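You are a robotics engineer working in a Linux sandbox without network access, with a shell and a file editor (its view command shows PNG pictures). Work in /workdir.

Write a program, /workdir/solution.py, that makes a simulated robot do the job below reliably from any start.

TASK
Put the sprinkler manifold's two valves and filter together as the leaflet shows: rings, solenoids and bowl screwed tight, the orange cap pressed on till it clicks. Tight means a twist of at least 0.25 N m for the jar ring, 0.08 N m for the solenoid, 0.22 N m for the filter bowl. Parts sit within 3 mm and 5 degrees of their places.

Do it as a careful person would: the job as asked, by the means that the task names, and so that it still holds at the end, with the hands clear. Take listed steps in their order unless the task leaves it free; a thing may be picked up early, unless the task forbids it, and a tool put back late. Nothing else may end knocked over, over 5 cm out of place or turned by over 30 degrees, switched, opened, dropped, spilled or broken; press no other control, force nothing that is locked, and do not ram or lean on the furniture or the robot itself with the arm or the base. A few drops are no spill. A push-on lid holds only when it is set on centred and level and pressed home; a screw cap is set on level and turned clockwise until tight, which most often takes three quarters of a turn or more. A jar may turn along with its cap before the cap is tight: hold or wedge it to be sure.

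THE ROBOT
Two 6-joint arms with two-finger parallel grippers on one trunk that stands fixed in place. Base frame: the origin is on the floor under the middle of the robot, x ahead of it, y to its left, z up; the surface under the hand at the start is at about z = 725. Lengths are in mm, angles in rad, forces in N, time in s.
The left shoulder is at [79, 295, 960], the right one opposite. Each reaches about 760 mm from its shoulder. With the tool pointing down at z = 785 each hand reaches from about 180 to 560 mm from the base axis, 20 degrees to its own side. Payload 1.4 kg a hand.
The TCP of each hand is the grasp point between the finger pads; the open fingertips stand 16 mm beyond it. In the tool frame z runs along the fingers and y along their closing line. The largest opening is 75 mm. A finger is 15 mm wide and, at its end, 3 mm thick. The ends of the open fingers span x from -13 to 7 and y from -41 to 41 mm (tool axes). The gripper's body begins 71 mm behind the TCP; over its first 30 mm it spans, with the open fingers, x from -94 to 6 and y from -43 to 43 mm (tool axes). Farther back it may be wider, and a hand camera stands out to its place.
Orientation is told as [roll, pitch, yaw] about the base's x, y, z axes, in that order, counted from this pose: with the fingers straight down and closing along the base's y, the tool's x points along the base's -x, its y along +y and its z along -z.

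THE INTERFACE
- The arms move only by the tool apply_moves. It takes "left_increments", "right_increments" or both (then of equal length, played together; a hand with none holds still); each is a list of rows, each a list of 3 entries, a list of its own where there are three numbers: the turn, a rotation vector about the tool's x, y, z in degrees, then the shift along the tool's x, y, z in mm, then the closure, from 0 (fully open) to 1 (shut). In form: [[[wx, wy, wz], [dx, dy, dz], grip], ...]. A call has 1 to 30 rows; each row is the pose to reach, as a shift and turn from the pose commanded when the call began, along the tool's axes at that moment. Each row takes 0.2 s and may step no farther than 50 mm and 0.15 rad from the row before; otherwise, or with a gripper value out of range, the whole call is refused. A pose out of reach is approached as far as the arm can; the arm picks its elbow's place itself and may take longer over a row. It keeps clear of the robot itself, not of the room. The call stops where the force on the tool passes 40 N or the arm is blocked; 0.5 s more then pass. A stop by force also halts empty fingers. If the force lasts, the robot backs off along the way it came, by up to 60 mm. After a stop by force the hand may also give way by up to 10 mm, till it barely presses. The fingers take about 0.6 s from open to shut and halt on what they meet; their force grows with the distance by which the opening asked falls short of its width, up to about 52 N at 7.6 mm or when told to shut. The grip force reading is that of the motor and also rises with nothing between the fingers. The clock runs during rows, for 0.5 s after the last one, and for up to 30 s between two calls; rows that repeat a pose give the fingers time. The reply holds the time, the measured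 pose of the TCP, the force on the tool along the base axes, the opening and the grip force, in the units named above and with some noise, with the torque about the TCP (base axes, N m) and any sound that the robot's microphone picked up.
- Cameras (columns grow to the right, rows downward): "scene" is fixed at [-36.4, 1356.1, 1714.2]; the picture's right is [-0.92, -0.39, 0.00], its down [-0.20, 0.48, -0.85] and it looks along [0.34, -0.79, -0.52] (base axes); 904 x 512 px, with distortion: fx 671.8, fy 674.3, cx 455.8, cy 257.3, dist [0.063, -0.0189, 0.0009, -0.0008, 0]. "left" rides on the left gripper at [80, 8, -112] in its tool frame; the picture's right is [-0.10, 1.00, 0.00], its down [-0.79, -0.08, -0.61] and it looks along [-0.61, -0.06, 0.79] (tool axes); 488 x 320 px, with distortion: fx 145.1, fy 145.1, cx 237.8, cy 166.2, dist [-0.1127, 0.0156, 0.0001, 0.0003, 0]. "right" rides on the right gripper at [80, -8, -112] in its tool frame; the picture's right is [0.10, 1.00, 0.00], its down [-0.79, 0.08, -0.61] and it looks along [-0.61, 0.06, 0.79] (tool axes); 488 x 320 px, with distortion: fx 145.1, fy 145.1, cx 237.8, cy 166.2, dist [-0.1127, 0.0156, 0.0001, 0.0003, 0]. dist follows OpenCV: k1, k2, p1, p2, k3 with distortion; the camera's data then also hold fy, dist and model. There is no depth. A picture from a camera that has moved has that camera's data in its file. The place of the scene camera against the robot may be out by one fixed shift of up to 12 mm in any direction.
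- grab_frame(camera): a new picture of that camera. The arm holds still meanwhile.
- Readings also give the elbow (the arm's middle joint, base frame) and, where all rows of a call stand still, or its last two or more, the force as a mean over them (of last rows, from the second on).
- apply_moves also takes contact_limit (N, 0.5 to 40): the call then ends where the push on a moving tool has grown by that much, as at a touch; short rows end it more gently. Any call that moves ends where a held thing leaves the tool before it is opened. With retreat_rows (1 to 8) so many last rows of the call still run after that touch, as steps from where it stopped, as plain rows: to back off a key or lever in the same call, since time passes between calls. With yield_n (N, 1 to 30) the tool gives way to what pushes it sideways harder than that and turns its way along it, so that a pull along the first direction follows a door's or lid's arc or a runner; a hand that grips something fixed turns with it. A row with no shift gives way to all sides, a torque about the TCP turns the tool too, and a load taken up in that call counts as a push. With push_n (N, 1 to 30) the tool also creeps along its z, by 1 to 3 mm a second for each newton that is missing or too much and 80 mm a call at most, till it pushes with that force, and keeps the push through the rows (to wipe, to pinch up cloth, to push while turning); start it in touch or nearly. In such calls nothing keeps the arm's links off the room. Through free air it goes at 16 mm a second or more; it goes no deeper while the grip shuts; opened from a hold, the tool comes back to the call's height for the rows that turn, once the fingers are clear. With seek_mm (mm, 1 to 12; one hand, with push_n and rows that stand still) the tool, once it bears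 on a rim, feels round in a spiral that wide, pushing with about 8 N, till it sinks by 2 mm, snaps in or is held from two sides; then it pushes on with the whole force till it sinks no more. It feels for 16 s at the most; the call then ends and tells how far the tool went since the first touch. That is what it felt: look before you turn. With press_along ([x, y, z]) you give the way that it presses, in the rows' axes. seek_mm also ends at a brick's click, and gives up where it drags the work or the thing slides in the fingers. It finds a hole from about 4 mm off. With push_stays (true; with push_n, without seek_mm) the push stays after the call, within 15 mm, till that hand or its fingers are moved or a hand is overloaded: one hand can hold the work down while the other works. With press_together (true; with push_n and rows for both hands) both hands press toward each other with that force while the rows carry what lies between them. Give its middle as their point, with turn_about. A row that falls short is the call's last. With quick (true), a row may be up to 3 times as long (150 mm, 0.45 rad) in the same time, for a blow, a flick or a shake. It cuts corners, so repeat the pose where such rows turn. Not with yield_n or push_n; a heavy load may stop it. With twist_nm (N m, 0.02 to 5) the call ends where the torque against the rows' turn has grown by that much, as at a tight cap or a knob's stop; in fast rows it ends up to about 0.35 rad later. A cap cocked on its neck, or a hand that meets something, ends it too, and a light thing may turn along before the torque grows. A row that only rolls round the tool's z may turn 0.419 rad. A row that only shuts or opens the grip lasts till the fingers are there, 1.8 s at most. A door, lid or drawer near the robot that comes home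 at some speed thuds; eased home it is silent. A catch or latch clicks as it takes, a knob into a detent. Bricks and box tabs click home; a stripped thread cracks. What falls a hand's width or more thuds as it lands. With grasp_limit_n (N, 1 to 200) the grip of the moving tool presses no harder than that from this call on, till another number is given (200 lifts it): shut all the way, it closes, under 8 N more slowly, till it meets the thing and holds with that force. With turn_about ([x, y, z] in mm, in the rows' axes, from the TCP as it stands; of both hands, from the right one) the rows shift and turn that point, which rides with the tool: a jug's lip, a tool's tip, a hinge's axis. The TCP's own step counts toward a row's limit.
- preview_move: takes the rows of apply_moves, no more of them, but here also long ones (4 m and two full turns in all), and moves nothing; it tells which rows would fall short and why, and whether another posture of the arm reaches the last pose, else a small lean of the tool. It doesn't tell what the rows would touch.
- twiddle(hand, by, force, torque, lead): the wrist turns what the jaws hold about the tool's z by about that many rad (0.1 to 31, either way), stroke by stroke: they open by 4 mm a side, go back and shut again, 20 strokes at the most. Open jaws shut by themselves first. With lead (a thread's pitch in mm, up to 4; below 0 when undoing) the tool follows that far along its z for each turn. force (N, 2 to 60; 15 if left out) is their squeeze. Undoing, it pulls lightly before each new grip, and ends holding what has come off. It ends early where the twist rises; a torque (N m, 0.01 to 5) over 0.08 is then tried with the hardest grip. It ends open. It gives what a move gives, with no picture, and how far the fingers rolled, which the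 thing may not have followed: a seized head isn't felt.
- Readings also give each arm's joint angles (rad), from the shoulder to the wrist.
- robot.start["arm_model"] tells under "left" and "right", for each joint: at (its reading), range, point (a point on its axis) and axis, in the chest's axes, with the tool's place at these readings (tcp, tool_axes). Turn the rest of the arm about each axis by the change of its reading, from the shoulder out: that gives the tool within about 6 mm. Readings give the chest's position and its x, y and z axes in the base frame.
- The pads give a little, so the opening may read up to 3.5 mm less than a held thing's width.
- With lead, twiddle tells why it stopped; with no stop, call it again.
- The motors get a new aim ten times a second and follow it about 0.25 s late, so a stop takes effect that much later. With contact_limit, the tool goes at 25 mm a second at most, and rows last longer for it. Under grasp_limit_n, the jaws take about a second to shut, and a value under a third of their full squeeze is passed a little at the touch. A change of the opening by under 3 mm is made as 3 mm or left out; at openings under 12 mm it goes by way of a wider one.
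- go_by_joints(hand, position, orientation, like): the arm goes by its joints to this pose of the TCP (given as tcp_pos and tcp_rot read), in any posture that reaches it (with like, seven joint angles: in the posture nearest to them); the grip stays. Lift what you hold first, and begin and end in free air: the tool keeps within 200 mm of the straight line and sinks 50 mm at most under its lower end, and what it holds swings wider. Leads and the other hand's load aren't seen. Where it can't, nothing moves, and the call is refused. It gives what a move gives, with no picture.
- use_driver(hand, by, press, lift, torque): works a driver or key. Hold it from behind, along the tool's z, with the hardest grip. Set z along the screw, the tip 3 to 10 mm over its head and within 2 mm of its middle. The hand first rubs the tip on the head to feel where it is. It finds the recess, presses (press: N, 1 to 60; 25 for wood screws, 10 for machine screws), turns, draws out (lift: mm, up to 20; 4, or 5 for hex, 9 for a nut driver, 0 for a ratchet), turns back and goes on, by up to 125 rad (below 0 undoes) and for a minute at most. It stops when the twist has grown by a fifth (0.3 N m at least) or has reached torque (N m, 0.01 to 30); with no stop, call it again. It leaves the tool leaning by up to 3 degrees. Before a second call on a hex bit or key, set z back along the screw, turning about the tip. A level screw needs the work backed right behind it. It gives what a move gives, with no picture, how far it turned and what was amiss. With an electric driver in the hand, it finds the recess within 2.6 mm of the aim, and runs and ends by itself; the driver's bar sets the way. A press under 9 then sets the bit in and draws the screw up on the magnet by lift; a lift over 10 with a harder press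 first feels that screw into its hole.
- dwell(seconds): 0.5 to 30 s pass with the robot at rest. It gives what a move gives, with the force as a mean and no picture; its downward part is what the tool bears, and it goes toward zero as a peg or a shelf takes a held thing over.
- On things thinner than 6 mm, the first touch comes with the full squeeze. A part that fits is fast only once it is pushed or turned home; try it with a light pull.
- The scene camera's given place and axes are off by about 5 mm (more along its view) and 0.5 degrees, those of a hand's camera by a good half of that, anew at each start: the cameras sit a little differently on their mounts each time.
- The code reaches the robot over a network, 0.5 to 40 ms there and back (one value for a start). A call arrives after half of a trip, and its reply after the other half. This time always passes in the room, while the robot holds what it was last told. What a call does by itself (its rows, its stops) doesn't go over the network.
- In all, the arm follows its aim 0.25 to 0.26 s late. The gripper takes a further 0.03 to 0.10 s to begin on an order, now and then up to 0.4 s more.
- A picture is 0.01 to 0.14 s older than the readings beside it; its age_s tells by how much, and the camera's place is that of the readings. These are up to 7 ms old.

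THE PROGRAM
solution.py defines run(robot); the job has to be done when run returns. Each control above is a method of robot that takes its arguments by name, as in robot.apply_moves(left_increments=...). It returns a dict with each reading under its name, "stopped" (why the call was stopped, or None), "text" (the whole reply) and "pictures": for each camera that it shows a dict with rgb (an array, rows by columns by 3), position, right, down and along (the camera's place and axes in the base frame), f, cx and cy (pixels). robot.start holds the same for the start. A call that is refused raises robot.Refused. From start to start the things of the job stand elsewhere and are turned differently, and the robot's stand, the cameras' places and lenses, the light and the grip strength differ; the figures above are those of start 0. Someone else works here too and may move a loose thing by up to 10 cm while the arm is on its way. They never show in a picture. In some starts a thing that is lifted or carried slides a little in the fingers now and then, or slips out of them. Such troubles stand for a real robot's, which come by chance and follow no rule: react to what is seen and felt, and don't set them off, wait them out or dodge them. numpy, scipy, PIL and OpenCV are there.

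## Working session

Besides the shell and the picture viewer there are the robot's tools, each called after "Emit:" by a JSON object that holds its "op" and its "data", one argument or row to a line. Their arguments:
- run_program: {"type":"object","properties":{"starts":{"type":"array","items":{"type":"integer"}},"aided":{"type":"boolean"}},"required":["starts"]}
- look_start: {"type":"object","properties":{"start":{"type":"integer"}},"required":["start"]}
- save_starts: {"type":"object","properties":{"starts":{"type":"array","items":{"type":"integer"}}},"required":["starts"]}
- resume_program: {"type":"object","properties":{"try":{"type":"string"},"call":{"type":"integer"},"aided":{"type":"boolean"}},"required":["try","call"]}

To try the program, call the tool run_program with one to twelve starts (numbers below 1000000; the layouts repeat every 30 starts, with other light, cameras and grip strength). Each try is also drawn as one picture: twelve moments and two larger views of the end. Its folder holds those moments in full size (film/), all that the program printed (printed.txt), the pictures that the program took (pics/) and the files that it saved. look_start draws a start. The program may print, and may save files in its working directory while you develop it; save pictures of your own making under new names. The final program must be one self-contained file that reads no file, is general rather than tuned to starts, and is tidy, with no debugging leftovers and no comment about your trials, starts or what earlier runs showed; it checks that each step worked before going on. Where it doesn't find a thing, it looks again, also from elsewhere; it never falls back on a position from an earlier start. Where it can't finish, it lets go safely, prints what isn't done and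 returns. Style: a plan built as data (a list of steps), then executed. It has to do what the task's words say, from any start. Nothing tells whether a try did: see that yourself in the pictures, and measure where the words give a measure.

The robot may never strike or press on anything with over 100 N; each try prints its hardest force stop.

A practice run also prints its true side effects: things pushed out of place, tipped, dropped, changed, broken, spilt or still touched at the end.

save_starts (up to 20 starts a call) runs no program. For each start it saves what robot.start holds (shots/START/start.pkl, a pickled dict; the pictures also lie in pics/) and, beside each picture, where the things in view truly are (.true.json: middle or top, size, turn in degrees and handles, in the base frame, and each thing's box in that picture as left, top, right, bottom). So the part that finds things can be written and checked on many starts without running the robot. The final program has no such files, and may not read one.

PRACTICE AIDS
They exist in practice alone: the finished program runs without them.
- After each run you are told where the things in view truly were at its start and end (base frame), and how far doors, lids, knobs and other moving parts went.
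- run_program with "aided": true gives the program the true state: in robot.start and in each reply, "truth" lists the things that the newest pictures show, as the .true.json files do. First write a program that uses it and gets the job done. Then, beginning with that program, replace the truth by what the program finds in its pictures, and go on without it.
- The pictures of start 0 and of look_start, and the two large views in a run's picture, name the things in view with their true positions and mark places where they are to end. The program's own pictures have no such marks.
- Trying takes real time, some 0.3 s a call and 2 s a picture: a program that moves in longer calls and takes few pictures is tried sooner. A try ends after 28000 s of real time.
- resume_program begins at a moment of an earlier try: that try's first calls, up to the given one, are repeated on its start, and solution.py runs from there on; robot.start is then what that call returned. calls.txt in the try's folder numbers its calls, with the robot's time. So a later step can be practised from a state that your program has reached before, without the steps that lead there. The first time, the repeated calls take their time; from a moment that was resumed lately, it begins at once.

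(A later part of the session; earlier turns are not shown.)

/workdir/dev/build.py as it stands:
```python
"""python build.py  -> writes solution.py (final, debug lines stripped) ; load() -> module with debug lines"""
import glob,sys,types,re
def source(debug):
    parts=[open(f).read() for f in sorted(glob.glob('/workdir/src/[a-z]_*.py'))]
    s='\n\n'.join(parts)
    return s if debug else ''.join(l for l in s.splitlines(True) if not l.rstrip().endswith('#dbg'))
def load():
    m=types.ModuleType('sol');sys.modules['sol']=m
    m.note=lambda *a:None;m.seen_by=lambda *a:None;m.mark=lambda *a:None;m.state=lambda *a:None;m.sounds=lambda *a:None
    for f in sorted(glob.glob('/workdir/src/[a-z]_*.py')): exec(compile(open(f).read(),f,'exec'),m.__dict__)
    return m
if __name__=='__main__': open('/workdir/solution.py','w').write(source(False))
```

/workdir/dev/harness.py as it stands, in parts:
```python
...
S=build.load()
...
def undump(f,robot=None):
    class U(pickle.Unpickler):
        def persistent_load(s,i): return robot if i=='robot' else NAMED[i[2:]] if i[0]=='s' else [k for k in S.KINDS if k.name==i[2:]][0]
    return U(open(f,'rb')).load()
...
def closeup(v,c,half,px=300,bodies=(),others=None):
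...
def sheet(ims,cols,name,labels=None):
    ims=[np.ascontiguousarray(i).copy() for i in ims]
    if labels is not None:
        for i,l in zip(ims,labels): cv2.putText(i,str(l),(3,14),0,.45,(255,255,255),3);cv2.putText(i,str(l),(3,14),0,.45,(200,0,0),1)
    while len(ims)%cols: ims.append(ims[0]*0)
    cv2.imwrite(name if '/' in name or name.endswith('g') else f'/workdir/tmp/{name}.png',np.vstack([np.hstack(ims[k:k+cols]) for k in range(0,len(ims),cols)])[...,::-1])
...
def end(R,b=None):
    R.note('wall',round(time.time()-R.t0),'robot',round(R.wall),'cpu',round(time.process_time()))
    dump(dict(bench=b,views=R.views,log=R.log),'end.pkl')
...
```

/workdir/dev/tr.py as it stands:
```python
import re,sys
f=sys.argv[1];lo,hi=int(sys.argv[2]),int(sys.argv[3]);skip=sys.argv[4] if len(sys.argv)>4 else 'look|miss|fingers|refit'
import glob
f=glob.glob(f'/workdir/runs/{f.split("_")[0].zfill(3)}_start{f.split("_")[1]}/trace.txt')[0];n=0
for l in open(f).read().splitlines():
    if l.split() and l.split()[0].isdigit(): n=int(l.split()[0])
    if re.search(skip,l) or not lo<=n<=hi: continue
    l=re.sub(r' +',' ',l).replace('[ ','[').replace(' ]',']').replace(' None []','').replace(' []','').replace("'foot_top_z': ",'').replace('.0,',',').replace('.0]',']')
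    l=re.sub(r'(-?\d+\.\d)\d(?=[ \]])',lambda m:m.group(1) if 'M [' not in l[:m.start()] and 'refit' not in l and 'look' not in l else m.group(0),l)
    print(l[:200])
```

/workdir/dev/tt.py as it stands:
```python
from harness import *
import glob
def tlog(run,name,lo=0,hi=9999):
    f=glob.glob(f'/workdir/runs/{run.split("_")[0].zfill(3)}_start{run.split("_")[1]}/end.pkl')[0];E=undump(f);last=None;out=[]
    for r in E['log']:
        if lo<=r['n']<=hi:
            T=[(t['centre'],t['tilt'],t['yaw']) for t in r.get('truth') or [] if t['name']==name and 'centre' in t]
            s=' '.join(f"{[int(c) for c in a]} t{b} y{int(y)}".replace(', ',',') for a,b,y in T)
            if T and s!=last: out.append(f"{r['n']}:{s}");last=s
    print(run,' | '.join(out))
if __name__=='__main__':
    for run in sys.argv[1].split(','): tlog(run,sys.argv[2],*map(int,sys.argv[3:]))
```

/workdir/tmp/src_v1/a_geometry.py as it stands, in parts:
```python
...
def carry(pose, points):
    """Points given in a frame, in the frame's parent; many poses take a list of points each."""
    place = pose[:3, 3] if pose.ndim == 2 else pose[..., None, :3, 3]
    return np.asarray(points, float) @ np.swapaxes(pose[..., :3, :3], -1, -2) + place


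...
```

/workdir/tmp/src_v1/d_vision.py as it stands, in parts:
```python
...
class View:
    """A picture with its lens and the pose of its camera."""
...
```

Emit:
{"op": "run_program", "data": {
  "starts": [0,24,25,26,27,28,29,2,6,9,12,15],
  "aided": true
}}

```text
start 0: the program ran to its end; ended at 114 s after 85 calls; force stops 0; side effects: none; picture: runs/014_start0/film.png
truly, at the start (base frame, mm): diaphragm middle [408.0, 271.0, 738.0], turned -171.0 degrees; spring middle [407.0, 39.0, 734.0], turned 52.0 degrees; bonnet middle [580.0, 330.0, 760.0], turned -90.0 degrees; plunger middle [406.0, 100.0, 740.0], turned -96.0 degrees; diaphragm middle [473.0, 296.0, 750.0], turned -147.0 degrees; spring middle [432.0, 1.0, 734.0], turned 141.0 degrees; bonnet middle [580.0, 254.0, 760.0], turned -90.0 degrees; plunger middle [545.0, -107.0, 752.0], turned -152.0 degrees; gasket middle [582.0, -162.0, 747.0], turned -90.0 degrees; filter screen middle [552.0, -231.0, 772.0], turned 149.0 degrees; jar ring middle [701.0, 350.0, 746.0], turned 174.0 degrees; solenoid middle [413.0, 179.0, 738.0], turned -179.0 degrees; jar ring middle [678.0, 246.0, 746.0], turned -90.0 degrees; solenoid middle [390.0, -174.0, 738.0], turned -83.0 degrees; filter bowl middle [721.0, -233.0, 756.0], turned -18.0 degrees; flush cap middle [464.0, -208.0, 744.0], turned 41.0 degrees
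truly, at the end (base frame, mm): diaphragm middle [408.0, 271.0, 738.0], turned -171.0 degrees; spring middle [407.0, 39.0, 734.0], turned 52.0 degrees; bonnet middle [580.0, 330.0, 760.0], turned -90.0 degrees; plunger middle [406.0, 100.0, 740.0], turned -96.0 degrees; diaphragm middle [473.0, 296.0, 750.0], turned -147.0 degrees; spring middle [432.0, 1.0, 734.0], turned 141.0 degrees; bonnet middle [580.0, 254.0, 760.0], turned -90.0 degrees; plunger middle [545.0, -107.0, 752.0], turned -151.0 degrees; gasket middle [582.0, -161.0, 747.0], turned -90.0 degrees; filter screen middle [552.0, -231.0, 772.0], turned 149.0 degrees; jar ring middle [701.0, 350.0, 746.0], turned 174.0 degrees; solenoid middle [413.0, 179.0, 738.0], turned -179.0 degrees; jar ring middle [678.0, 246.0, 746.0], turned -90.0 degrees; solenoid middle [390.0, -174.0, 738.0], turned -83.0 degrees; flush cap middle [464.0, -208.0, 744.0], turned 41.0 degrees; sprinkler manifold middle [635.0, 50.0, 762.0], turned -90.0 degrees

start 24: the program ran to its end; ended at 266 s after 164 calls; force stops 0; side effects: none; picture: runs/014_start24/film.png
truly, at the start (base frame, mm): diaphragm middle [497.0, 256.0, 750.0], turned -139.0 degrees; spring middle [418.0, 74.0, 734.0], turned -20.0 degrees; bonnet middle [580.0, 330.0, 760.0], turned -90.0 degrees; plunger middle [471.0, 169.0, 752.0], turned -119.0 degrees; diaphragm middle [411.0, 298.0, 738.0], turned 136.0 degrees; spring middle [407.0, -35.0, 734.0], turned -67.0 degrees; bonnet middle [567.0, 264.0, 760.0], turned 112.0 degrees; plunger middle [555.0, -91.0, 752.0], turned 27.0 degrees; gasket middle [582.0, -162.0, 747.0], turned -90.0 degrees; filter screen middle [532.0, -216.0, 772.0], turned -73.0 degrees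; jar ring middle [678.0, 332.0, 746.0], turned -90.0 degrees; solenoid middle [398.0, 177.0, 738.0], turned -106.0 degrees; jar ring middle [678.0, 246.0, 746.0], turned -90.0 degrees; solenoid middle [453.0, -181.0, 750.0], turned 59.0 degrees; filter bowl middle [693.0, -254.0, 759.0], turned -47.0 degrees; flush cap middle [509.0, -122.0, 744.0], turned 69.0 degrees
truly, at the end (base frame, mm): diaphragm middle [497.0, 256.0, 750.0], turned -139.0 degrees; spring middle [418.0, 74.0, 734.0], turned -20.0 degrees; bonnet middle [580.0, 330.0, 760.0], turned -90.0 degrees; plunger middle [470.0, 169.0, 752.0], turned -119.0 degrees; diaphragm middle [411.0, 298.0, 738.0], turned 136.0 degrees; spring middle [407.0, -35.0, 734.0], turned -67.0 degrees; bonnet middle [567.0, 264.0, 760.0], turned 112.0 degrees; plunger middle [554.0, -91.0, 752.0], turned 27.0 degrees; gasket middle [577.0, -166.0, 748.0], turned -85.0 degrees; filter screen middle [632.0, 139.0, 815.0], turned -61.0 degrees; jar ring middle [678.0, 332.0, 746.0], turned -90.0 degrees; solenoid middle [398.0, 177.0, 738.0], turned -106.0 degrees; jar ring middle [678.0, 246.0, 746.0], turned -90.0 degrees; solenoid middle [454.0, -182.0, 750.0], turned -17.0 degrees; filter bowl middle [766.0, -209.0, 748.0], turned -161.0 degrees; flush cap middle [508.0, -122.0, 744.0], turned 69.0 degrees

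start 25: the program ran to its end; ended at 320 s after 203 calls; force stops 0; side effects: none; picture: runs/014_start25/film.png
truly, at the start (base frame, mm): diaphragm middle [493.0, 326.0, 750.0], turned -152.0 degrees; spring middle [380.0, 158.0, 734.0], turned -66.0 degrees; bonnet middle [359.0, 227.0, 748.0], turned 103.0 degrees; plunger middle [385.0, 75.0, 729.0], turned -80.0 degrees; diaphragm middle [362.0, 303.0, 738.0], turned 85.0 degrees; spring middle [345.0, 25.0, 734.0], turned 106.0 degrees; bonnet middle [530.0, 254.0, 760.0], turned -90.0 degrees; plunger middle [413.0, 54.0, 752.0], turned -50.0 degrees; gasket middle [532.0, -162.0, 747.0], turned -90.0 degrees; filter screen middle [518.0, -257.0, 772.0], turned 8.0 degrees; jar ring middle [668.0, 334.0, 746.0], turned -131.0 degrees; solenoid middle [361.0, 6.0, 738.0], turned 160.0 degrees; jar ring middle [628.0, 246.0, 746.0], turned -90.0 degrees; solenoid middle [350.0, -118.0, 738.0], turned 105.0 degrees; filter bowl middle [655.0, -190.0, 759.0], turned -5.0 degrees; flush cap middle [453.0, -223.0, 744.0], turned 83.0 degrees
truly, at the end (base frame, mm): diaphragm middle [490.0, 335.0, 750.0], turned -152.0 degrees; spring middle [380.0, 158.0, 734.0], turned -66.0 degrees; plunger middle [374.0, 77.0, 729.0], turned -85.0 degrees; spring middle [345.0, 25.0, 734.0], turned 106.0 degrees; bonnet middle [527.0, 263.0, 760.0], turned -90.0 degrees; plunger middle [421.0, 80.0, 741.0], turned -31.0 degrees; gasket middle [525.0, -151.0, 748.0], turned -114.0 degrees; filter screen middle [583.0, 151.0, 818.0], turned 33.0 degrees; jar ring middle [665.0, 343.0, 746.0], turned -131.0 degrees; solenoid middle [361.0, 6.0, 738.0], turned 160.0 degrees; jar ring middle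 [625.0, 255.0, 746.0], turned -90.0 degrees; solenoid middle [350.0, -118.0, 738.0], turned 105.0 degrees; filter bowl middle [652.0, -183.0, 758.0], turned -74.0 degrees; flush cap middle [455.0, -210.0, 744.0], turned 81.0 degrees; sprinkler manifold middle [582.0, 58.0, 762.0], turned -90.0 degrees; manifold board middle [537.0, 59.0, 738.0], turned -90.0 degrees

start 26: the program ran to its end; ended at 125 s after 83 calls; force stops 0; side effects: none; picture: runs/014_start26/film.png
truly, at the start (base frame, mm): diaphragm middle [453.0, 69.0, 750.0], turned 95.0 degrees; spring middle [361.0, -68.0, 734.0], turned 56.0 degrees; bonnet middle [517.0, 134.0, 760.0], turned 37.0 degrees; plunger middle [489.0, -293.0, 752.0], turned 61.0 degrees; diaphragm middle [356.0, 37.0, 738.0], turned -174.0 degrees; spring middle [375.0, -225.0, 734.0], turned -57.0 degrees; bonnet middle [530.0, 54.0, 760.0], turned -90.0 degrees; plunger middle [510.0, -255.0, 752.0], turned 153.0 degrees; gasket middle [532.0, -362.0, 747.0], turned -90.0 degrees; filter screen middle [508.0, -439.0, 772.0], turned -44.0 degrees; jar ring middle [665.0, 163.0, 744.0], turned -142.0 degrees; solenoid middle [413.0, -109.0, 750.0], turned 128.0 degrees; jar ring middle [628.0, 46.0, 746.0], turned -90.0 degrees; solenoid middle [355.0, -296.0, 738.0], turned 155.0 degrees; filter bowl middle [598.0, -433.0, 759.0], turned 101.0 degrees; flush cap middle [463.0, -358.0, 744.0], turned -60.0 degrees
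truly, at the end (base frame, mm): diaphragm middle [453.0, 69.0, 750.0], turned 95.0 degrees; spring middle [361.0, -68.0, 734.0], turned 56.0 degrees; bonnet middle [517.0, 134.0, 760.0], turned 37.0 degrees; plunger middle [489.0, -293.0, 752.0], turned 61.0 degrees; diaphragm middle [356.0, 37.0, 738.0], turned -174.0 degrees; spring middle [375.0, -225.0, 734.0], turned -57.0 degrees; bonnet middle [530.0, 54.0, 760.0], turned -90.0 degrees; plunger middle [510.0, -255.0, 752.0], turned 153.0 degrees; gasket middle [532.0, -362.0, 747.0], turned -91.0 degrees; filter screen middle [508.0, -439.0, 772.0], turned -44.0 degrees; jar ring middle [665.0, 163.0, 744.0], turned -142.0 degrees; solenoid middle [413.0, -106.0, 750.0], turned 99.0 degrees; jar ring middle [628.0, 46.0, 746.0], turned -90.0 degrees; solenoid middle [355.0, -296.0, 738.0], turned 155.0 degrees; filter bowl middle [598.0, -433.0, 759.0], turned 101.0 degrees; flush cap middle [463.0, -358.0, 744.0], turned -60.0 degrees

start 27: the program ran to its end; ended at 284 s after 180 calls; force stops 0; side effects: none; picture: runs/014_start27/film.png
truly, at the start (base frame, mm): diaphragm middle [377.0, 249.0, 738.0], turned 5.0 degrees; spring middle [342.0, 87.0, 734.0], turned 35.0 degrees; bonnet middle [464.0, 262.0, 760.0], turned 73.0 degrees; plunger middle [418.0, 55.0, 752.0], turned -26.0 degrees; diaphragm middle [386.0, 192.0, 740.0], turned 179.0 degrees; spring middle [499.0, -78.0, 746.0], turned 46.0 degrees; bonnet middle [530.0, 204.0, 760.0], turned -90.0 degrees; plunger middle [373.0, 53.0, 740.0], turned 27.0 degrees; gasket middle [532.0, -212.0, 747.0], turned -90.0 degrees; filter screen middle [504.0, -304.0, 772.0], turned -60.0 degrees; jar ring middle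 [628.0, 282.0, 746.0], turned -90.0 degrees; solenoid middle [381.0, 123.0, 743.0], turned 124.0 degrees; jar ring middle [628.0, 196.0, 746.0], turned -90.0 degrees; solenoid middle [361.0, -130.0, 738.0], turned -148.0 degrees; filter bowl middle [660.0, -290.0, 759.0], turned -10.0 degrees; flush cap middle [414.0, -242.0, 744.0], turned 90.0 degrees
truly, at the end (base frame, mm): diaphragm middle [377.0, 249.0, 738.0], turned 5.0 degrees; spring middle [342.0, 87.0, 734.0], turned 35.0 degrees; bonnet middle [464.0, 262.0, 760.0], turned 73.0 degrees; plunger middle [418.0, 55.0, 752.0], turned -26.0 degrees; diaphragm middle [386.0, 192.0, 740.0], turned 179.0 degrees; spring middle [499.0, -78.0, 746.0], turned 46.0 degrees; bonnet middle [530.0, 204.0, 760.0], turned -90.0 degrees; plunger middle [373.0, 53.0, 740.0], turned 27.0 degrees; gasket middle [579.0, 86.0, 787.0], turned -58.0 degrees; filter screen middle [581.0, 88.0, 819.0], turned -20.0 degrees; jar ring middle [628.0, 282.0, 746.0], turned -90.0 degrees; solenoid middle [381.0, 123.0, 743.0], turned 125.0 degrees; jar ring middle [628.0, 196.0, 746.0], turned -90.0 degrees; solenoid middle [361.0, -130.0, 738.0], turned -148.0 degrees; filter bowl middle [660.0, -289.0, 759.0], turned -10.0 degrees; flush cap middle [414.0, -242.0, 744.0], turned 90.0 degrees

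start 28: the program ran to its end; ended at 117 s after 82 calls; force stops 0; side effects: none; picture: runs/014_start28/film.png
truly, at the start (base frame, mm): diaphragm middle [440.0, 230.0, 750.0], turned -90.0 degrees; spring middle [392.0, -114.0, 732.0], turned -175.0 degrees; bonnet middle [373.0, 250.0, 748.0], turned 73.0 degrees; diaphragm middle [412.0, 167.0, 750.0], turned 175.0 degrees; spring middle [468.0, -221.0, 746.0], turned -27.0 degrees; bonnet middle [530.0, 154.0, 760.0], turned -90.0 degrees; plunger middle [345.0, 18.0, 740.0], turned 164.0 degrees; gasket middle [532.0, -262.0, 747.0], turned -90.0 degrees; filter screen middle [578.0, -358.0, 772.0], turned -43.0 degrees; jar ring middle [627.0, 258.0, 746.0], turned 95.0 degrees; solenoid middle [519.0, -204.0, 750.0], turned -4.0 degrees; jar ring middle [628.0, 146.0, 746.0], turned -90.0 degrees; solenoid middle [446.0, -271.0, 750.0], turned 30.0 degrees; filter bowl middle [664.0, -343.0, 756.0], turned 79.0 degrees; flush cap middle [378.0, -162.0, 732.0], turned 131.0 degrees; folded teal t-shirt middle [526.0, -527.0, 777.0], turned -90.0 degrees
truly, at the end (base frame, mm): diaphragm middle [440.0, 230.0, 750.0], turned -90.0 degrees; spring middle [392.0, -114.0, 732.0], turned -175.0 degrees; bonnet middle [373.0, 250.0, 748.0], turned 73.0 degrees; plunger middle [404.0, -49.0, 752.0], turned 16.0 degrees; diaphragm middle [412.0, 167.0, 750.0], turned 175.0 degrees; spring middle [468.0, -221.0, 746.0], turned -27.0 degrees; bonnet middle [530.0, 154.0, 760.0], turned -90.0 degrees; plunger middle [345.0, 18.0, 740.0], turned 164.0 degrees; gasket middle [543.0, -245.0, 747.0], turned -20.0 degrees; filter screen middle [577.0, -358.0, 772.0], turned -43.0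 degrees; jar ring middle [627.0, 258.0, 746.0], turned 95.0 degrees; solenoid middle [518.0, -204.0, 750.0], turned -4.0 degrees; jar ring middle [628.0, 146.0, 746.0], turned -90.0 degrees; solenoid middle [446.0, -271.0, 750.0], turned 30.0 degrees; filter bowl middle [663.0, -343.0, 756.0], turned 79.0 degrees; flush cap middle [378.0, -162.0, 732.0], turned 131.0 degrees

start 29: the program ran to its end; ended at 601 s after 343 calls; force stops 0; side effects: none; picture: runs/014_start29/film.png
truly, at the start (base frame, mm): diaphragm middle [439.0, 206.0, 750.0], turned 101.0 degrees; spring middle [482.0, -95.0, 746.0], turned -16.0 degrees; bonnet middle [518.0, 271.0, 760.0], turned -126.0 degrees; plunger middle [345.0, 47.0, 740.0], turned -69.0 degrees; diaphragm middle [377.0, 237.0, 738.0], turned 2.0 degrees; spring middle [388.0, 115.0, 734.0], turned -114.0 degrees; bonnet middle [530.0, 204.0, 760.0], turned -90.0 degrees; plunger middle [403.0, 35.0, 752.0], turned 62.0 degrees; gasket middle [532.0, -212.0, 747.0], turned -90.0 degrees; filter screen middle [477.0, -291.0, 772.0], turned -73.0 degrees; jar ring middle [598.0, 312.0, 746.0], turned 73.0 degrees; solenoid middle [358.0, -86.0, 738.0], turned -138.0 degrees; jar ring middle [628.0, 196.0, 746.0], turned -90.0 degrees; solenoid middle [371.0, -238.0, 738.0], turned -173.0 degrees; filter bowl middle [615.0, -237.0, 759.0], turned -45.0 degrees; flush cap middle [352.0, -276.0, 732.0], turned -10.0 degrees
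truly, at the end (base frame, mm): diaphragm middle [438.0, 206.0, 750.0], turned 101.0 degrees; spring middle [480.0, -95.0, 746.0], turned -17.0 degrees; bonnet middle [577.0, -86.0, 807.0], turned -161.0 degrees; bonnet middle [529.0, 204.0, 760.0], turned -90.0 degrees; plunger middle [402.0, 35.0, 752.0], turned 62.0 degrees; gasket middle [530.0, -212.0, 747.0], turned -90.0 degrees; filter screen middle [475.0, -291.0, 772.0], turned -73.0 degrees; jar ring middle [577.0, -86.0, 786.0], turned -79.0 degrees; solenoid middle [577.0, -86.0, 848.0], turned 69.0 degrees; jar ring middle [627.0, 196.0, 746.0], turned -90.0 degrees; solenoid middle [371.0, -238.0, 738.0], turned -173.0 degrees; filter bowl middle [611.0, -239.0, 759.0], turned -92.0 degrees; flush cap middle [352.0, -276.0, 732.0], turned -10.0 degrees; sprinkler manifold middle [584.0, 0.0, 762.0], turned -91.0 degrees; manifold board middle [539.0, 0.0, 738.0], turned -90.0 degrees; manifold leaflet middle [799.0, -25.0, 858.0], turned -90.0 degrees

start 2: the program ran to its end; ended at 818 s after 488 calls; force stops 0; side effects: none; picture: runs/014_start2/film.png
truly, at the start (base frame, mm): diaphragm middle [372.0, 44.0, 738.0], turned -166.0 degrees; spring middle [362.0, -118.0, 734.0], turned 92.0 degrees; bonnet middle [368.0, 177.0, 748.0], turned -8.0 degrees; plunger middle [421.0, -161.0, 752.0], turned -12.0 degrees; diaphragm middle [432.0, 121.0, 750.0], turned -100.0 degrees; spring middle [461.0, -180.0, 746.0], turned -103.0 degrees; bonnet middle [530.0, 104.0, 760.0], turned -90.0 degrees; plunger middle [385.0, -62.0, 740.0], turned -122.0 degrees; gasket middle [532.0, -312.0, 747.0], turned -90.0 degrees; filter screen middle [673.0, -405.0, 772.0],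 turned 24.0 degrees; jar ring middle [679.0, 179.0, 746.0], turned 146.0 degrees; solenoid middle [406.0, -118.0, 750.0], turned 59.0 degrees; jar ring middle [628.0, 96.0, 746.0], turned -90.0 degrees; solenoid middle [338.0, -292.0, 738.0], turned -154.0 degrees; filter bowl middle [628.0, -340.0, 782.0], turned -90.0 degrees; flush cap middle [387.0, -227.0, 732.0], turned -118.0 degrees
truly, at the end (base frame, mm): diaphragm middle [372.0, 44.0, 738.0], turned -166.0 degrees; bonnet middle [574.0, -102.0, 807.0], turned -58.0 degrees; plunger middle [414.0, -162.0, 752.0], turned -12.0 degrees; spring middle [455.0, -181.0, 746.0], turned -103.0 degrees; bonnet middle [525.0, 102.0, 760.0], turned -90.0 degrees; plunger middle [678.0, -24.0, 729.0], turned -2.0 degrees; gasket middle [525.0, -314.0, 747.0], turned -90.0 degrees; filter screen middle [666.0, -407.0, 772.0], turned 24.0 degrees; jar ring middle [573.0, -102.0, 786.0], turned 106.0 degrees; solenoid middle [574.0, -102.0, 848.0], turned -128.0 degrees; jar ring middle [623.0, 94.0, 746.0], turned -90.0 degrees; solenoid middle [338.0, -292.0, 738.0], turned -154.0 degrees; filter bowl middle [597.0, -299.0, 782.0], turned -105.0 degrees; flush cap middle [381.0, -227.0, 732.0], turned -118.0 degrees; sprinkler manifold middle [578.0, -102.0, 762.0], turned -91.0 degrees; manifold board middle [533.0, -102.0, 738.0], turned -90.0 degrees

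start 6: the program ran to its end; ended at 608 s after 354 calls; force stops 0; side effects: none; picture: runs/014_start6/film.png
truly, at the start (base frame, mm): diaphragm middle [458.0, 347.0, 750.0], turned -40.0 degrees; spring middle [353.0, 8.0, 734.0], turned 115.0 degrees; bonnet middle [548.0, 316.0, 760.0], turned 116.0 degrees; plunger middle [380.0, 189.0, 740.0], turned 84.0 degrees; diaphragm middle [377.0, 279.0, 738.0], turned -60.0 degrees; spring middle [391.0, 27.0, 734.0], turned 15.0 degrees; bonnet middle [530.0, 254.0, 760.0], turned -90.0 degrees; plunger middle [372.0, 111.0, 740.0], turned -156.0 degrees; gasket middle [532.0, -162.0, 747.0], turned -90.0 degrees; filter screen middle [544.0, -271.0, 772.0], turned -144.0 degrees; jar ring middle [652.0, 350.0, 746.0], turned -120.0 degrees; solenoid middle [411.0, -38.0, 750.0], turned -122.0 degrees; jar ring middle [628.0, 246.0, 746.0], turned -90.0 degrees; solenoid middle [432.0, -268.0, 750.0], turned 125.0 degrees; filter bowl middle [601.0, -180.0, 759.0], turned 151.0 degrees; flush cap middle [409.0, -188.0, 744.0], turned -168.0 degrees
truly, at the end (base frame, mm): spring middle [353.0, 8.0, 734.0], turned 115.0 degrees; bonnet middle [581.0, 50.0, 807.0], turned 88.0 degrees; diaphragm middle [377.0, 279.0, 738.0], turned -60.0 degrees; bonnet middle [530.0, 254.0, 760.0], turned -90.0 degrees; plunger middle [372.0, 111.0, 740.0], turned -156.0 degrees; gasket middle [532.0, -162.0, 747.0], turned -90.0 degrees; filter screen middle [544.0, -271.0, 772.0], turned -144.0 degrees; jar ring middle [581.0, 49.0, 786.0], turned 144.0 degrees; solenoid middle [581.0, 50.0, 848.0], turned 136.0 degrees; jar ring middle [628.0, 246.0, 746.0], turned -90.0 degrees; solenoid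 middle [435.0, -267.0, 750.0], turned 43.0 degrees; filter bowl middle [603.0, -178.0, 759.0], turned 99.0 degrees; flush cap middle [409.0, -188.0, 744.0], turned -168.0 degrees; sprinkler manifold middle [586.0, 50.0, 762.0], turned -89.0 degrees; manifold board middle [540.0, 50.0, 738.0], turned -90.0 degrees; manifold leaflet middle [805.0, 66.0, 858.0], turned -89.0 degrees

start 9: the program ran to its end; ended at 594 s after 348 calls; force stops 0; side effects: none; picture: runs/014_start9/film.png
truly, at the start (base frame, mm): diaphragm middle [346.0, 251.0, 738.0], turned 164.0 degrees; spring middle [410.0, 169.0, 746.0], turned 20.0 degrees; bonnet middle [360.0, 334.0, 748.0], turned 18.0 degrees; plunger middle [465.0, -33.0, 752.0], turned 145.0 degrees; diaphragm middle [431.0, 334.0, 750.0], turned 65.0 degrees; spring middle [376.0, 131.0, 734.0], turned -125.0 degrees; bonnet middle [530.0, 254.0, 760.0], turned -90.0 degrees; plunger middle [350.0, 169.0, 740.0], turned -141.0 degrees; gasket middle [532.0, -162.0, 747.0], turned -90.0 degrees; filter screen middle [522.0, -262.0, 772.0], turned -144.0 degrees; jar ring middle [609.0, 332.0, 746.0], turned -3.0 degrees; solenoid middle [342.0, 30.0, 738.0], turned 41.0 degrees; jar ring middle [628.0, 246.0, 746.0], turned -90.0 degrees; solenoid middle [417.0, -63.0, 750.0], turned 13.0 degrees; filter bowl middle [599.0, -230.0, 759.0], turned 9.0 degrees; flush cap middle [428.0, -237.0, 744.0], turned -85.0 degrees
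truly, at the end (base frame, mm): diaphragm middle [346.0, 251.0, 738.0], turned 164.0 degrees; bonnet middle [576.0, -37.0, 807.0], turned -48.0 degrees; plunger middle [462.0, -34.0, 752.0], turned 144.0 degrees; spring middle [376.0, 131.0, 734.0], turned -125.0 degrees; bonnet middle [529.0, 253.0, 760.0], turned -90.0 degrees; gasket middle [528.0, -163.0, 747.0], turned -90.0 degrees; filter screen middle [518.0, -263.0, 772.0], turned -144.0 degrees; jar ring middle [576.0, -38.0, 786.0], turned -54.0 degrees; solenoid middle [576.0, -37.0, 848.0], turned -88.0 degrees; jar ring middle [627.0, 244.0, 746.0], turned -90.0 degrees; solenoid middle [414.0, -63.0, 750.0], turned 12.0 degrees; filter bowl middle [596.0, -231.0, 759.0], turned 9.0 degrees; flush cap middle [424.0, -237.0, 744.0], turned -85.0 degrees; sprinkler manifold middle [583.0, 48.0, 762.0], turned -91.0 degrees; manifold board middle [537.0, 49.0, 738.0], turned -90.0 degrees; manifold leaflet middle [800.0, 88.0, 858.0], turned -89.0 degrees

start 12: the program ran to its end; ended at 604 s after 362 calls; force stops 0; side effects: none; picture: runs/014_start12/film.png
truly, at the start (base frame, mm): diaphragm middle [348.0, 244.0, 738.0], turned -10.0 degrees; spring middle [387.0, 29.0, 734.0], turned 126.0 degrees; bonnet middle [497.0, 300.0, 760.0], turned -33.0 degrees; plunger middle [345.0, -70.0, 740.0], turned 69.0 degrees; diaphragm middle [345.0, 172.0, 738.0], turned 45.0 degrees; spring middle [356.0, 116.0, 734.0], turned 1.0 degrees; bonnet middle [513.0, 217.0, 760.0], turned -71.0 degrees; plunger middle [418.0, 107.0, 752.0], turned -171.0 degrees; gasket middle [532.0, -212.0, 747.0], turned -90.0 degrees; filter screen middle [529.0, -263.0, 772.0], turned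 -168.0 degrees; jar ring middle [628.0, 282.0, 746.0], turned -90.0 degrees; solenoid middle [384.0, -52.0, 744.0], turned 178.0 degrees; jar ring middle [628.0, 196.0, 746.0], turned -90.0 degrees; solenoid middle [421.0, -103.0, 750.0], turned -53.0 degrees; filter bowl middle [580.0, -308.0, 756.0], turned -172.0 degrees; flush cap middle [429.0, -213.0, 744.0], turned 160.0 degrees
truly, at the end (base frame, mm): spring middle [387.0, 29.0, 734.0], turned 126.0 degrees; bonnet middle [580.0, 0.0, 807.0], turned -72.0 degrees; plunger middle [345.0, -70.0, 740.0], turned 69.0 degrees; bonnet middle [513.0, 218.0, 760.0], turned -71.0 degrees; gasket middle [532.0, -211.0, 747.0], turned -90.0 degrees; filter screen middle [528.0, -262.0, 772.0], turned -168.0 degrees; jar ring middle [580.0, 0.0, 786.0], turned -122.0 degrees; solenoid middle [580.0, 0.0, 848.0], turned -170.0 degrees; jar ring middle [628.0, 197.0, 746.0], turned -90.0 degrees; solenoid middle [421.0, -103.0, 750.0], turned -52.0 degrees; filter bowl middle [580.0, -307.0, 756.0], turned -172.0 degrees; flush cap middle [429.0, -212.0, 744.0], turned 160.0 degrees; sprinkler manifold middle [585.0, 0.0, 762.0], turned -89.0 degrees; manifold board middle [540.0, 1.0, 738.0], turned -90.0 degrees; manifold leaflet middle [802.0, -9.0, 858.0], turned -88.0 degrees; folded teal t-shirt middle [526.0, -477.0, 777.0], turned -90.0 degrees

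start 15: the program ran to its end; ended at 797 s after 457 calls; force stops 0; side effects: none; picture: runs/014_start15/film.png
truly, at the start (base frame, mm): diaphragm middle [440.0, 230.0, 750.0], turned -90.0 degrees; spring middle [344.0, 53.0, 734.0], turned 156.0 degrees; bonnet middle [377.0, 215.0, 748.0], turned 19.0 degrees; plunger middle [379.0, -48.0, 740.0], turned -42.0 degrees; diaphragm middle [343.0, 131.0, 738.0], turned -115.0 degrees; spring middle [389.0, -85.0, 734.0], turned -145.0 degrees; bonnet middle [530.0, 154.0, 760.0], turned -90.0 degrees; plunger middle [442.0, -109.0, 752.0], turned -134.0 degrees; gasket middle [532.0, -262.0, 747.0], turned -90.0 degrees; filter screen middle [618.0, -347.0, 772.0], turned -161.0 degrees; jar ring middle [647.0, 261.0, 746.0], turned -121.0 degrees; solenoid middle [405.0, 49.0, 750.0], turned 135.0 degrees; jar ring middle [628.0, 146.0, 746.0], turned -90.0 degrees; solenoid middle [349.0, -156.0, 738.0], turned -43.0 degrees; filter bowl middle [628.0, -290.0, 782.0], turned -90.0 degrees; flush cap middle [381.0, -269.0, 732.0], turned 108.0 degrees
truly, at the end (base frame, mm): bonnet middle [580.0, -136.0, 807.0], turned 4.0 degrees; plunger middle [585.0, -134.0, 831.0], turned -35.0 degrees; bonnet middle [530.0, 154.0, 760.0], turned -90.0 degrees; plunger middle [441.0, -109.0, 752.0], turned -134.0 degrees; gasket middle [531.0, -263.0, 747.0], turned -91.0 degrees; filter screen middle [617.0, -347.0, 772.0], turned -161.0 degrees; jar ring middle [580.0, -136.0, 786.0], turned 131.0 degrees; solenoid middle [569.0, -207.0, 750.0], turned 24.0 degrees; jar ring middle [628.0, 146.0, 746.0], turned -90.0 degrees; solenoid middle [349.0, -156.0, 738.0], turned -43.0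 degrees; filter bowl middle [627.0, -290.0, 782.0], turned -90.0 degrees; flush cap middle [381.0, -269.0, 732.0], turned 108.0 degrees; sprinkler manifold middle [585.0, -50.0, 762.0], turned -90.0 degrees; manifold board middle [539.0, -50.0, 738.0], turned -90.0 degrees; manifold leaflet middle [802.0, -58.0, 858.0], turned -89.0 degrees; yellow towel middle [495.0, 442.0, 749.0], its own corners [[603.0, 432.0, 730.0], [556.0, 531.0, 730.0], [395.0, 490.0, 774.0], [453.0, 324.0, 747.0]], 23% lying open
```

```bash
cd /workdir; for s in 0 24 25 26 27 28; do echo "== $s"; python dev/tr.py 14_$s 0 999 'look|miss|fingers|refit|guide|entry|plan|File|\^\^|~~|^    |wall' | cut -c1-118 | head -$([ $s = 27 -o $s = 0 ] && echo 17 || echo 6); done; cd dev; python tt.py 14_0,14_24,14_25,14_26,14_27,14_28 gasket 30 70
```

```text
== 0
38 shut 48.6 50.2 14.0
39 stopped right stopped in row 4 (right hand): the held thing left the tool; the commanded pose is now the measured o
39 the gasket slipped
47 shut 48.6 50.2 14.6
48 stopped right stopped in row 4 (right hand): the held thing left the tool; the commanded pose is now the measured o
48 the gasket slipped
57 shut 48.6 50.2 14.6
58 stopped right stopped in row 4 (right hand): the held thing left the tool; the commanded pose is now the measured o
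58 the gasket slipped
67 shut 48.6 50.2 13.1
68 stopped right stopped in row 5 (right hand): the held thing left the tool; the commanded pose is now the measured o
68 the gasket slipped
77 shut 48.6 50.2 14.6
78 stopped right stopped in row 4 (right hand): the held thing left the tool; the commanded pose is now the measured o
78 the gasket slipped
85 Traceback (most recent call last):
AttributeError: 'NoneType' object has no attribute 'body'
== 24
37 shut 48.7 50.2 19.9
38 stopped right stopped in row 4 (right hand): the held thing left the tool; the commanded pose is now the measured o
38 the gasket slipped
47 shut 49.3 50.2 9.8
52 hover [-2.4 -3.9 65. -3.8 -3.3] lag [-0.6 0.3 -0.8] Fz 2.6
52 TRUTH gasket [577, -166, 748] tilt 21 yaw -85.0 est-true [50.5 297.9 55.8]
== 25
37 shut 49.0 50.2 20.8
38 stopped right stopped in row 5 (right hand): the held thing left the tool; the commanded pose is now the measured o
38 the gasket slipped
46 shut 48.4 50.2 20.9
47 stopped right stopped in row 5 (right hand): the held thing left the tool; the commanded pose is now the measured o
47 the gasket slipped
== 26
37 shut 48.6 50.2 13.6
38 stopped right stopped in row 4 (right hand): the held thing left the tool; the commanded pose is now the measured o
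38 the gasket slipped
47 shut 48.7 50.2 8.6
48 stopped right stopped in row 5 (right hand): the held thing left the tool; the commanded pose is now the measured o
48 the gasket slipped
== 27
38 shut 48.3 50.2 23.5
39 stopped right stopped in row 4 (right hand): the held thing left the tool; the commanded pose is now the measured o
39 the gasket slipped
48 shut 49.3 50.2 11.1
49 stopped right stopped in row 4 (right hand): the held thing left the tool; the commanded pose is now the measured o
49 the gasket slipped
58 shut 49.3 50.2 6.6
63 hover [1.9 -4.0 61.0 -8.0 -5.5] lag [-0.7 1.5 -1.1] Fz 1.3
63 TRUTH gasket [582, 82, 800] tilt 10 yaw -58.0 est-true [-0.2 0.0 -0.1]
70 hooked [0.7 0.7 48.1 -7.4 -6.1] lag [1.3 2.3 -0.9] Fz 5.1
72 hooked seen [-0.3 -0.7 49.1 -6.9 -5.0] lag [1.3 2.2 -0.9] Fz 5.1
72 TRUTH gasket [580, 86, 787] tilt 9 yaw -59.0 est-true [0.0 -0.5 1.0]
77 TRUTH gasket [580, 86, 787] tilt 9 yaw -59.0 est-true [0.4 0.0 -2.6]
77 RESULT gasket [-0.3 -0.2 45.4] [-2.2 -1.3]
84 shut 25.2 25.3 27.8
89 hover [1.7 -1.2 64.5 -6.8 -6.8] lag [0.3 1.2 -1.4] Fz 2.0
89 TRUTH filter screen [579, 82, 836] tilt 6 yaw -21.0 est-true [-0.6 -1.2 0.0]
== 28
39 shut 48.6 50.2 29.8
40 stopped right stopped in row 4 (right hand): the held thing left the tool; the commanded pose is now the measured o
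40 the gasket slipped
49 shut 48.3 50.2 28.0
50 stopped right stopped in row 5 (right hand): the held thing left the tool; the commanded pose is now the measured o
50 the gasket slipped
14_0 30:[582,-162,747] t0 y-90 | 38:[582,-161,747] t0 y-90 | 39:[583,-161,756] t4 y-89 | 40:[582,-162,747] t0 y-88 | 47:[583,-161,747] t0 y-88 | 48:[582,-161,749] t5 y-88 | 49:[582,-162,747] t0 y-88 | 57:[583,-161,747] t0 y-88 | 58:[583,-161,749] t6 y-89 | 59:[582,-162,747] t0 y-88 | 67:[582,-161,747] t0 y-89 | 68:[582,-161,749] t5 y-88 | 69:[582,-161,747] t0 y-89
14_24 30:[582,-162,747] t0 y-90 | 37:[582,-163,747] t1 y-90 | 38:[578,-166,748] t21 y-82 | 39:[578,-166,748] t20 y-82 | 47:[579,-165,749] t24 y-82 | 48:[577,-166,748] t21 y-85
14_25 30:[532,-162,747] t0 y-90 | 37:[532,-161,747] t0 y-90 | 38:[532,-161,749] t6 y-88 | 39:[532,-161,748] t6 y-88 | 46:[533,-161,748] t3 y-90 | 47:[534,-160,749] t9 y-90 | 48:[535,-160,748] t13 y-94 | 49:[535,-160,748] t14 y-99 | 56:[536,-159,749] t16 y-99 | 57:[535,-158,748] t21 y-99 | 58:[535,-158,748] t20 y-99 | 66:[534,-158,748] t20 y-101 | 67:[532,-156,748] t21 y-109
14_26 30:[532,-362,747] t0 y-90 | 37:[532,-361,747] t0 y-90 | 38:[532,-361,749] t4 y-89 | 39:[532,-362,747] t0 y-89 | 47:[532,-361,747] t0 y-90 | 48:[532,-362,747] t0 y-88 | 56:[532,-361,747] t1 y-88 | 57:[532,-362,747] t0 y-89 | 65:[532,-361,747] t0 y-89 | 66:[532,-361,750] t3 y-89 | 67:[532,-361,747] t0 y-90
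14_27 30:[532,-212,747] t0 y-90 | 38:[532,-211,747] t0 y-90 | 39:[532,-212,747] t0 y-91 | 48:[532,-211,747] t1 y-92 | 49:[532,-212,747] t0 y-96 | 58:[532,-211,747] t1 y-97 | 59:[532,-211,763] t2 y-97 | 60:[582,82,800] t10 y-58 | 64:[578,84,797] t9 y-57 | 67:[579,85,796] t10 y-57 | 68:[579,85,793] t10 y-57 | 69:[579,86,793] t10 y-57 | 70:[580,86,787] t9 y-59
14_28 30:[532,-262,747] t0 y-90 | 39:[533,-261,747] t0 y-90 | 40:[533,-261,757] t8 y-89 | 41:[532,-262,747] t0 y-87 | 49:[533,-261,747] t0 y-87 | 50:[533,-261,749] t6 y-86 | 51:[532,-262,747] t0 y-86 | 59:[533,-261,747] t0 y-85 | 60:[536,-256,771] t53 y-23 | 61:[541,-250,764] t29 y-20 | 62:[541,-250,764] t31 y-20 | 63:[543,-246,747] t20 y-19 | 69:[543,-244,747] t20 y-21
```

```bash
cd /workdir/dev; cat > t24.py <<'EOF'
from harness import *
for n in (0,26,27,28):
    L=undump(f'/workdir/runs/014_start{n}/end.pkl')['log'];out=[]
    for i,r in enumerate(L):
        if r.get('stopped') and r['n']<70:
            T=[t for t in r['truth'] if t['name']=='gasket'][0]
            out.append(f"{r['n']}: dz {r['right_tcp_pos'][2]-L[i-1]['right_tcp_pos'][2]:.1f} op {r['right_opening']} F {r['right_gripper_force']} ring {T['centre'][2]-747:.0f} t{T['tilt']}")
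    print(n,' | '.join(out))
print(T)
E=undump('/workdir/runs/014_start27/end.pkl');b=E['bench'];import glob
P=sorted(glob.glob('/workdir/runs/014_start27/pics/*.png'));print(len(P),P[20:22]);print([(v['n'],v['hand']) for v in E['views'] if 55<v['n']<80])
EOF
python t24.py
```

```text
0 39: dz 15.9 op 45.8 F 0.4 ring 9 t4 | 48: dz 14.4 op 45.8 F 0.0 ring 2 t5 | 58: dz 15.3 op 45.8 F 0.0 ring 2 t6 | 68: dz 15.8 op 46.2 F 0.1 ring 2 t5
26 38: dz 15.2 op 45.9 F 0.1 ring 2 t4 | 48: dz 17.7 op 45.2 F 0.0 ring 0 t0 | 57: dz 17.5 op 44.5 F 0.1 ring 0 t0 | 66: dz 13.1 op 45.9 F 0.6 ring 3 t3
27 39: dz 14.6 op 47.6 F 0.1 ring 0 t0 | 49: dz 14.5 op 47.3 F 0.0 ring 0 t0
28 40: dz 13.8 op 43.8 F 0.8 ring 10 t8 | 50: dz 18.4 op 43.8 F 0.0 ring 2 t6 | 60: dz 14.7 op 43.5 F 0.1 ring 24 t53
{'name': 'gasket', 'centre': [536.0, -256.0, 771.0], 'size': [50.0, 50.0, 4.0], 'yaw': -23.0, 'tilt': 53, 'foot_top_z': [745.0, 796.0]}
48 ['/workdir/runs/014_start27/pics/077_right.png', '/workdir/runs/014_start27/pics/078_left.png']
[(62, 'right'), (63, 'left'), (65, 'right'), (66, 'left'), (71, 'right'), (72, 'left'), (75, 'right'), (76, 'right'), (77, 'left')]
```

```bash
cd /workdir/dev; cat > t25.py <<'EOF'
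from harness import *
def raw(run,v):
    import glob
    f=glob.glob(f'/workdir/runs/{run}/pics/{v["n"]+OFF:03d}_{v["hand"]}.png')[0];p=json.load(open(f[:-3]+'json'));p['rgb']=cv2.imread(f)[...,::-1]
    V=S.View(p);V.pose=v['pose'];return V
OFF=0
if __name__=='__main__':
    run='014_start27';E=undump(f'/workdir/runs/{run}/end.pkl');b=E['bench']
    import glob;print(sorted(os.path.basename(f) for f in glob.glob(f'/workdir/runs/{run}/pics/0[67]*.png')))
    OFF=1
    c=S.carry(b.manifold,(40,86,50));ims=[]
    for v in E['views']:
        if v['n'] in (65,66,71,72,76,77): ims.append(closeup(raw(run,v),S.carry(v['manifold'],(40,86,50)),42,300))
    sheet([ims[i] for i in (0,2,4,1,3,5)],3,'g27')
EOF
python t25.py
```

```text
['068_right.png', '077_right.png', '078_left.png']Traceback (most recent call last):
  File "/workdir/dev/t25.py", line 13, in <module>
    if v['n'] in (65,66,71,72,76,77): ims.append(closeup(raw(run,v),S.carry(v['manifold'],(40,86,50)),42,300))
                                                         ~~~^^^^^^^
  File "/workdir/dev/t25.py", line 4, in raw
    f=glob.glob(f'/workdir/runs/{run}/pics/{v["n"]+OFF:03d}_{v["hand"]}.png')[0];p=json.load(open(f[:-3]+'json'));p['rgb']=cv2.imread(f)[...,::-1]
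      ~~~~~~~~~~~~~~~~~~~~~~~~~~~~~~~~~~~~~~~~~~~~~~~~~~~~~~~~~~~~~~~~~~~~~~~^^^
IndexError: list index out of range
```

View /workdir/tmp/g27.png

```text
The path /workdir/tmp/g27.png does not exist. Please provide a valid path.
```

```bash
cd /workdir/runs/014_start27; python -c "
import cv2
a=cv2.imread('marks0.jpg');print(a.shape);cv2.imwrite('/workdir/tmp/g27.png',a[0:600])"
```

```text
(1000, 1600, 3)
```

View /workdir/tmp/g27.png

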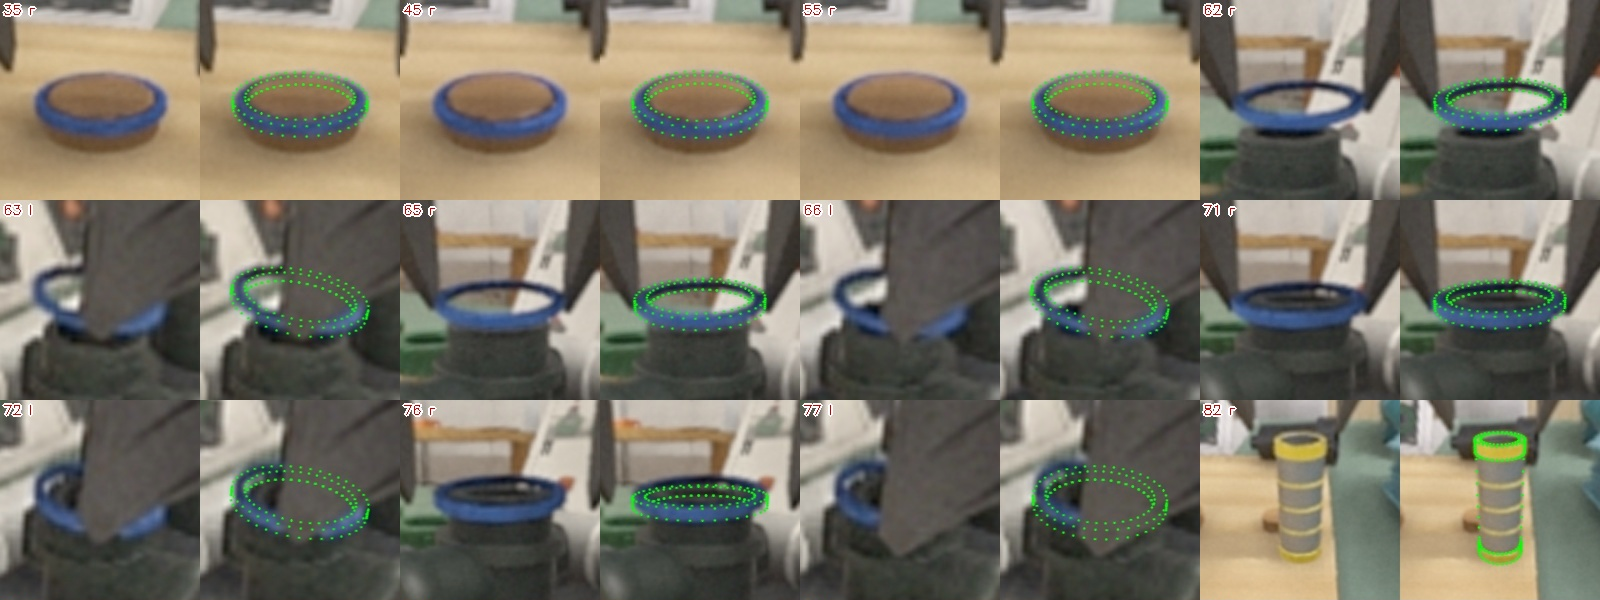

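```bash
cd /workdir; F='look|miss|fingers|refit|guide|plan|File|\^\^|~~|^    |wall|board|shut'; python dev/tr.py 14_27 85 125 "$F" | cut -c1-95 | sed 's/ lag.*Fz/ Fz/' | head -24; for s in 2 15; do echo "== $s"; python dev/tr.py 14_$s 0 999 "$F" | awk '/TRUTH plunger/{f=1} f' | cut -c1-95 | sed 's/ lag.*Fz/ Fz/'| head -11; done
```

```text
89 hover [1.7 -1.2 64.5 -6.8 -6.8] Fz 2.0
89 TRUTH filter screen [579, 82, 836] tilt 6 yaw -21.0 est-true [-0.6 -1.2 0.0]
96 entry [2.2 0.2 52.2 -4.2 -3.5] Fz 0.7
97 slid [2.5 1.1 50.3 -5.5 -4.2] Fz 1.2
99 sink -6.5 [1.8 1.1 48.2 -0.6 -0.3] Fz 4.3
100 wiggle 2.5 [2.1 1.1 46.9 -0.6 -0.3] Fz 6.4
101 wiggle 4 [2.5 0.8 46.6 -0.8 -0.1] Fz 5.4
109 entry [1.2 0.2 53.2 -4.6 -3.5] Fz -2.4
110 slid [1.7 0.2 49.9 -5.4 -4.3] Fz -4.0
112 sink -6.5 [0.6 1.5 49.0 -0.3 -0.4] Fz -0.3
113 wiggle 2.5 [1.7 2.3 48.7 -0.7 -0.6] Fz 1.9
114 wiggle 4 [3.2 2.0 48.8 -1.0 -0.6] Fz 1.3
122 entry [0.5 0.6 52.1 -0.2 -0.3] Fz -4.8
123 sink -6.5 [0.2 1.5 47.9 -0.1 -0.3] Fz -1.3
124 wiggle 2.5 [1.0 1.4 47.6 -0.4 -0.4] Fz 1.3
125 wiggle 4 [1.6 0.9 47.5 -0.5 -0.3] Fz -0.8
== 2
248 TRUTH plunger [581, -101, 859] tilt 2 yaw -140.0 est-true [0.4 -0.4 1.8]
255 entry [7.7 1.1 93.1 -0.2 -0.3] Fz 7.8
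256 sink -6.5 [16.5 4.3 87.3 -2.2 -1.2] Fz 10.9
257 wiggle 2.5 [18.5 6.5 85.5 -3.0 -1.5] Fz 7.9
258 wiggle 4 [18.8 6.2 84.0 -2.8 -1.2] Fz 7.3
264 entry [-0.2 -0.2 86.4 0.7 0.0] Fz 4.3
265 sink -6.5 [2.4 0.1 81.3 -0.0 -0.1] Fz 8.7
266 wiggle 2.5 [3.9 0.5 79.4 -0.3 -0.1] Fz 7.3
267 wiggle 4 [4.0 -0.3 79.4 -0.3 0.1] Fz 5.5
275 entry [-3.8 -2.2 85.0 -0.2 0.2] Fz 1.1
276 sink -6.5 [-2.3 -1.1 78.1 -0.3 0.1] Fz 5.2
== 15
226 TRUTH plunger [583, -133, 860] tilt 1 yaw -66.0 est-true [-0.0 0.2 1.8]
231 entry [0.3 -0.0 86.4 0.1 -0.] Fz 2.1
232 sink -6.5 [0.1 -0.1 78.3 0.0 0.0] Fz 5.6
233 sink -8.1 [0.1 -0.2 78.0 0.0 0.0] Fz 6.8
235 seated [1.7 0.2 79.8 -2.7 -0.2] Fz 6.8
242 entry [-0.2 0.2 86.7 0.1 -0.0] Fz 1.1
243 sink -6.5 [2.4 0.9 82.7 -0.5 -0.2] Fz 9.0
244 wiggle 2.5 [6.5 2.6 79.3 -1.0 -0.6] Fz 3.5
245 wiggle 4 [6.9 1.7 79.6 -1.2 -0.6] Fz 4.0
253 entry [2.3 1.7 87.2 -0.5 -0.1] Fz 1.1
254 sink -6.5 [2.5 1.5 82.3 -0.7 -0.2] Fz 9.4
```

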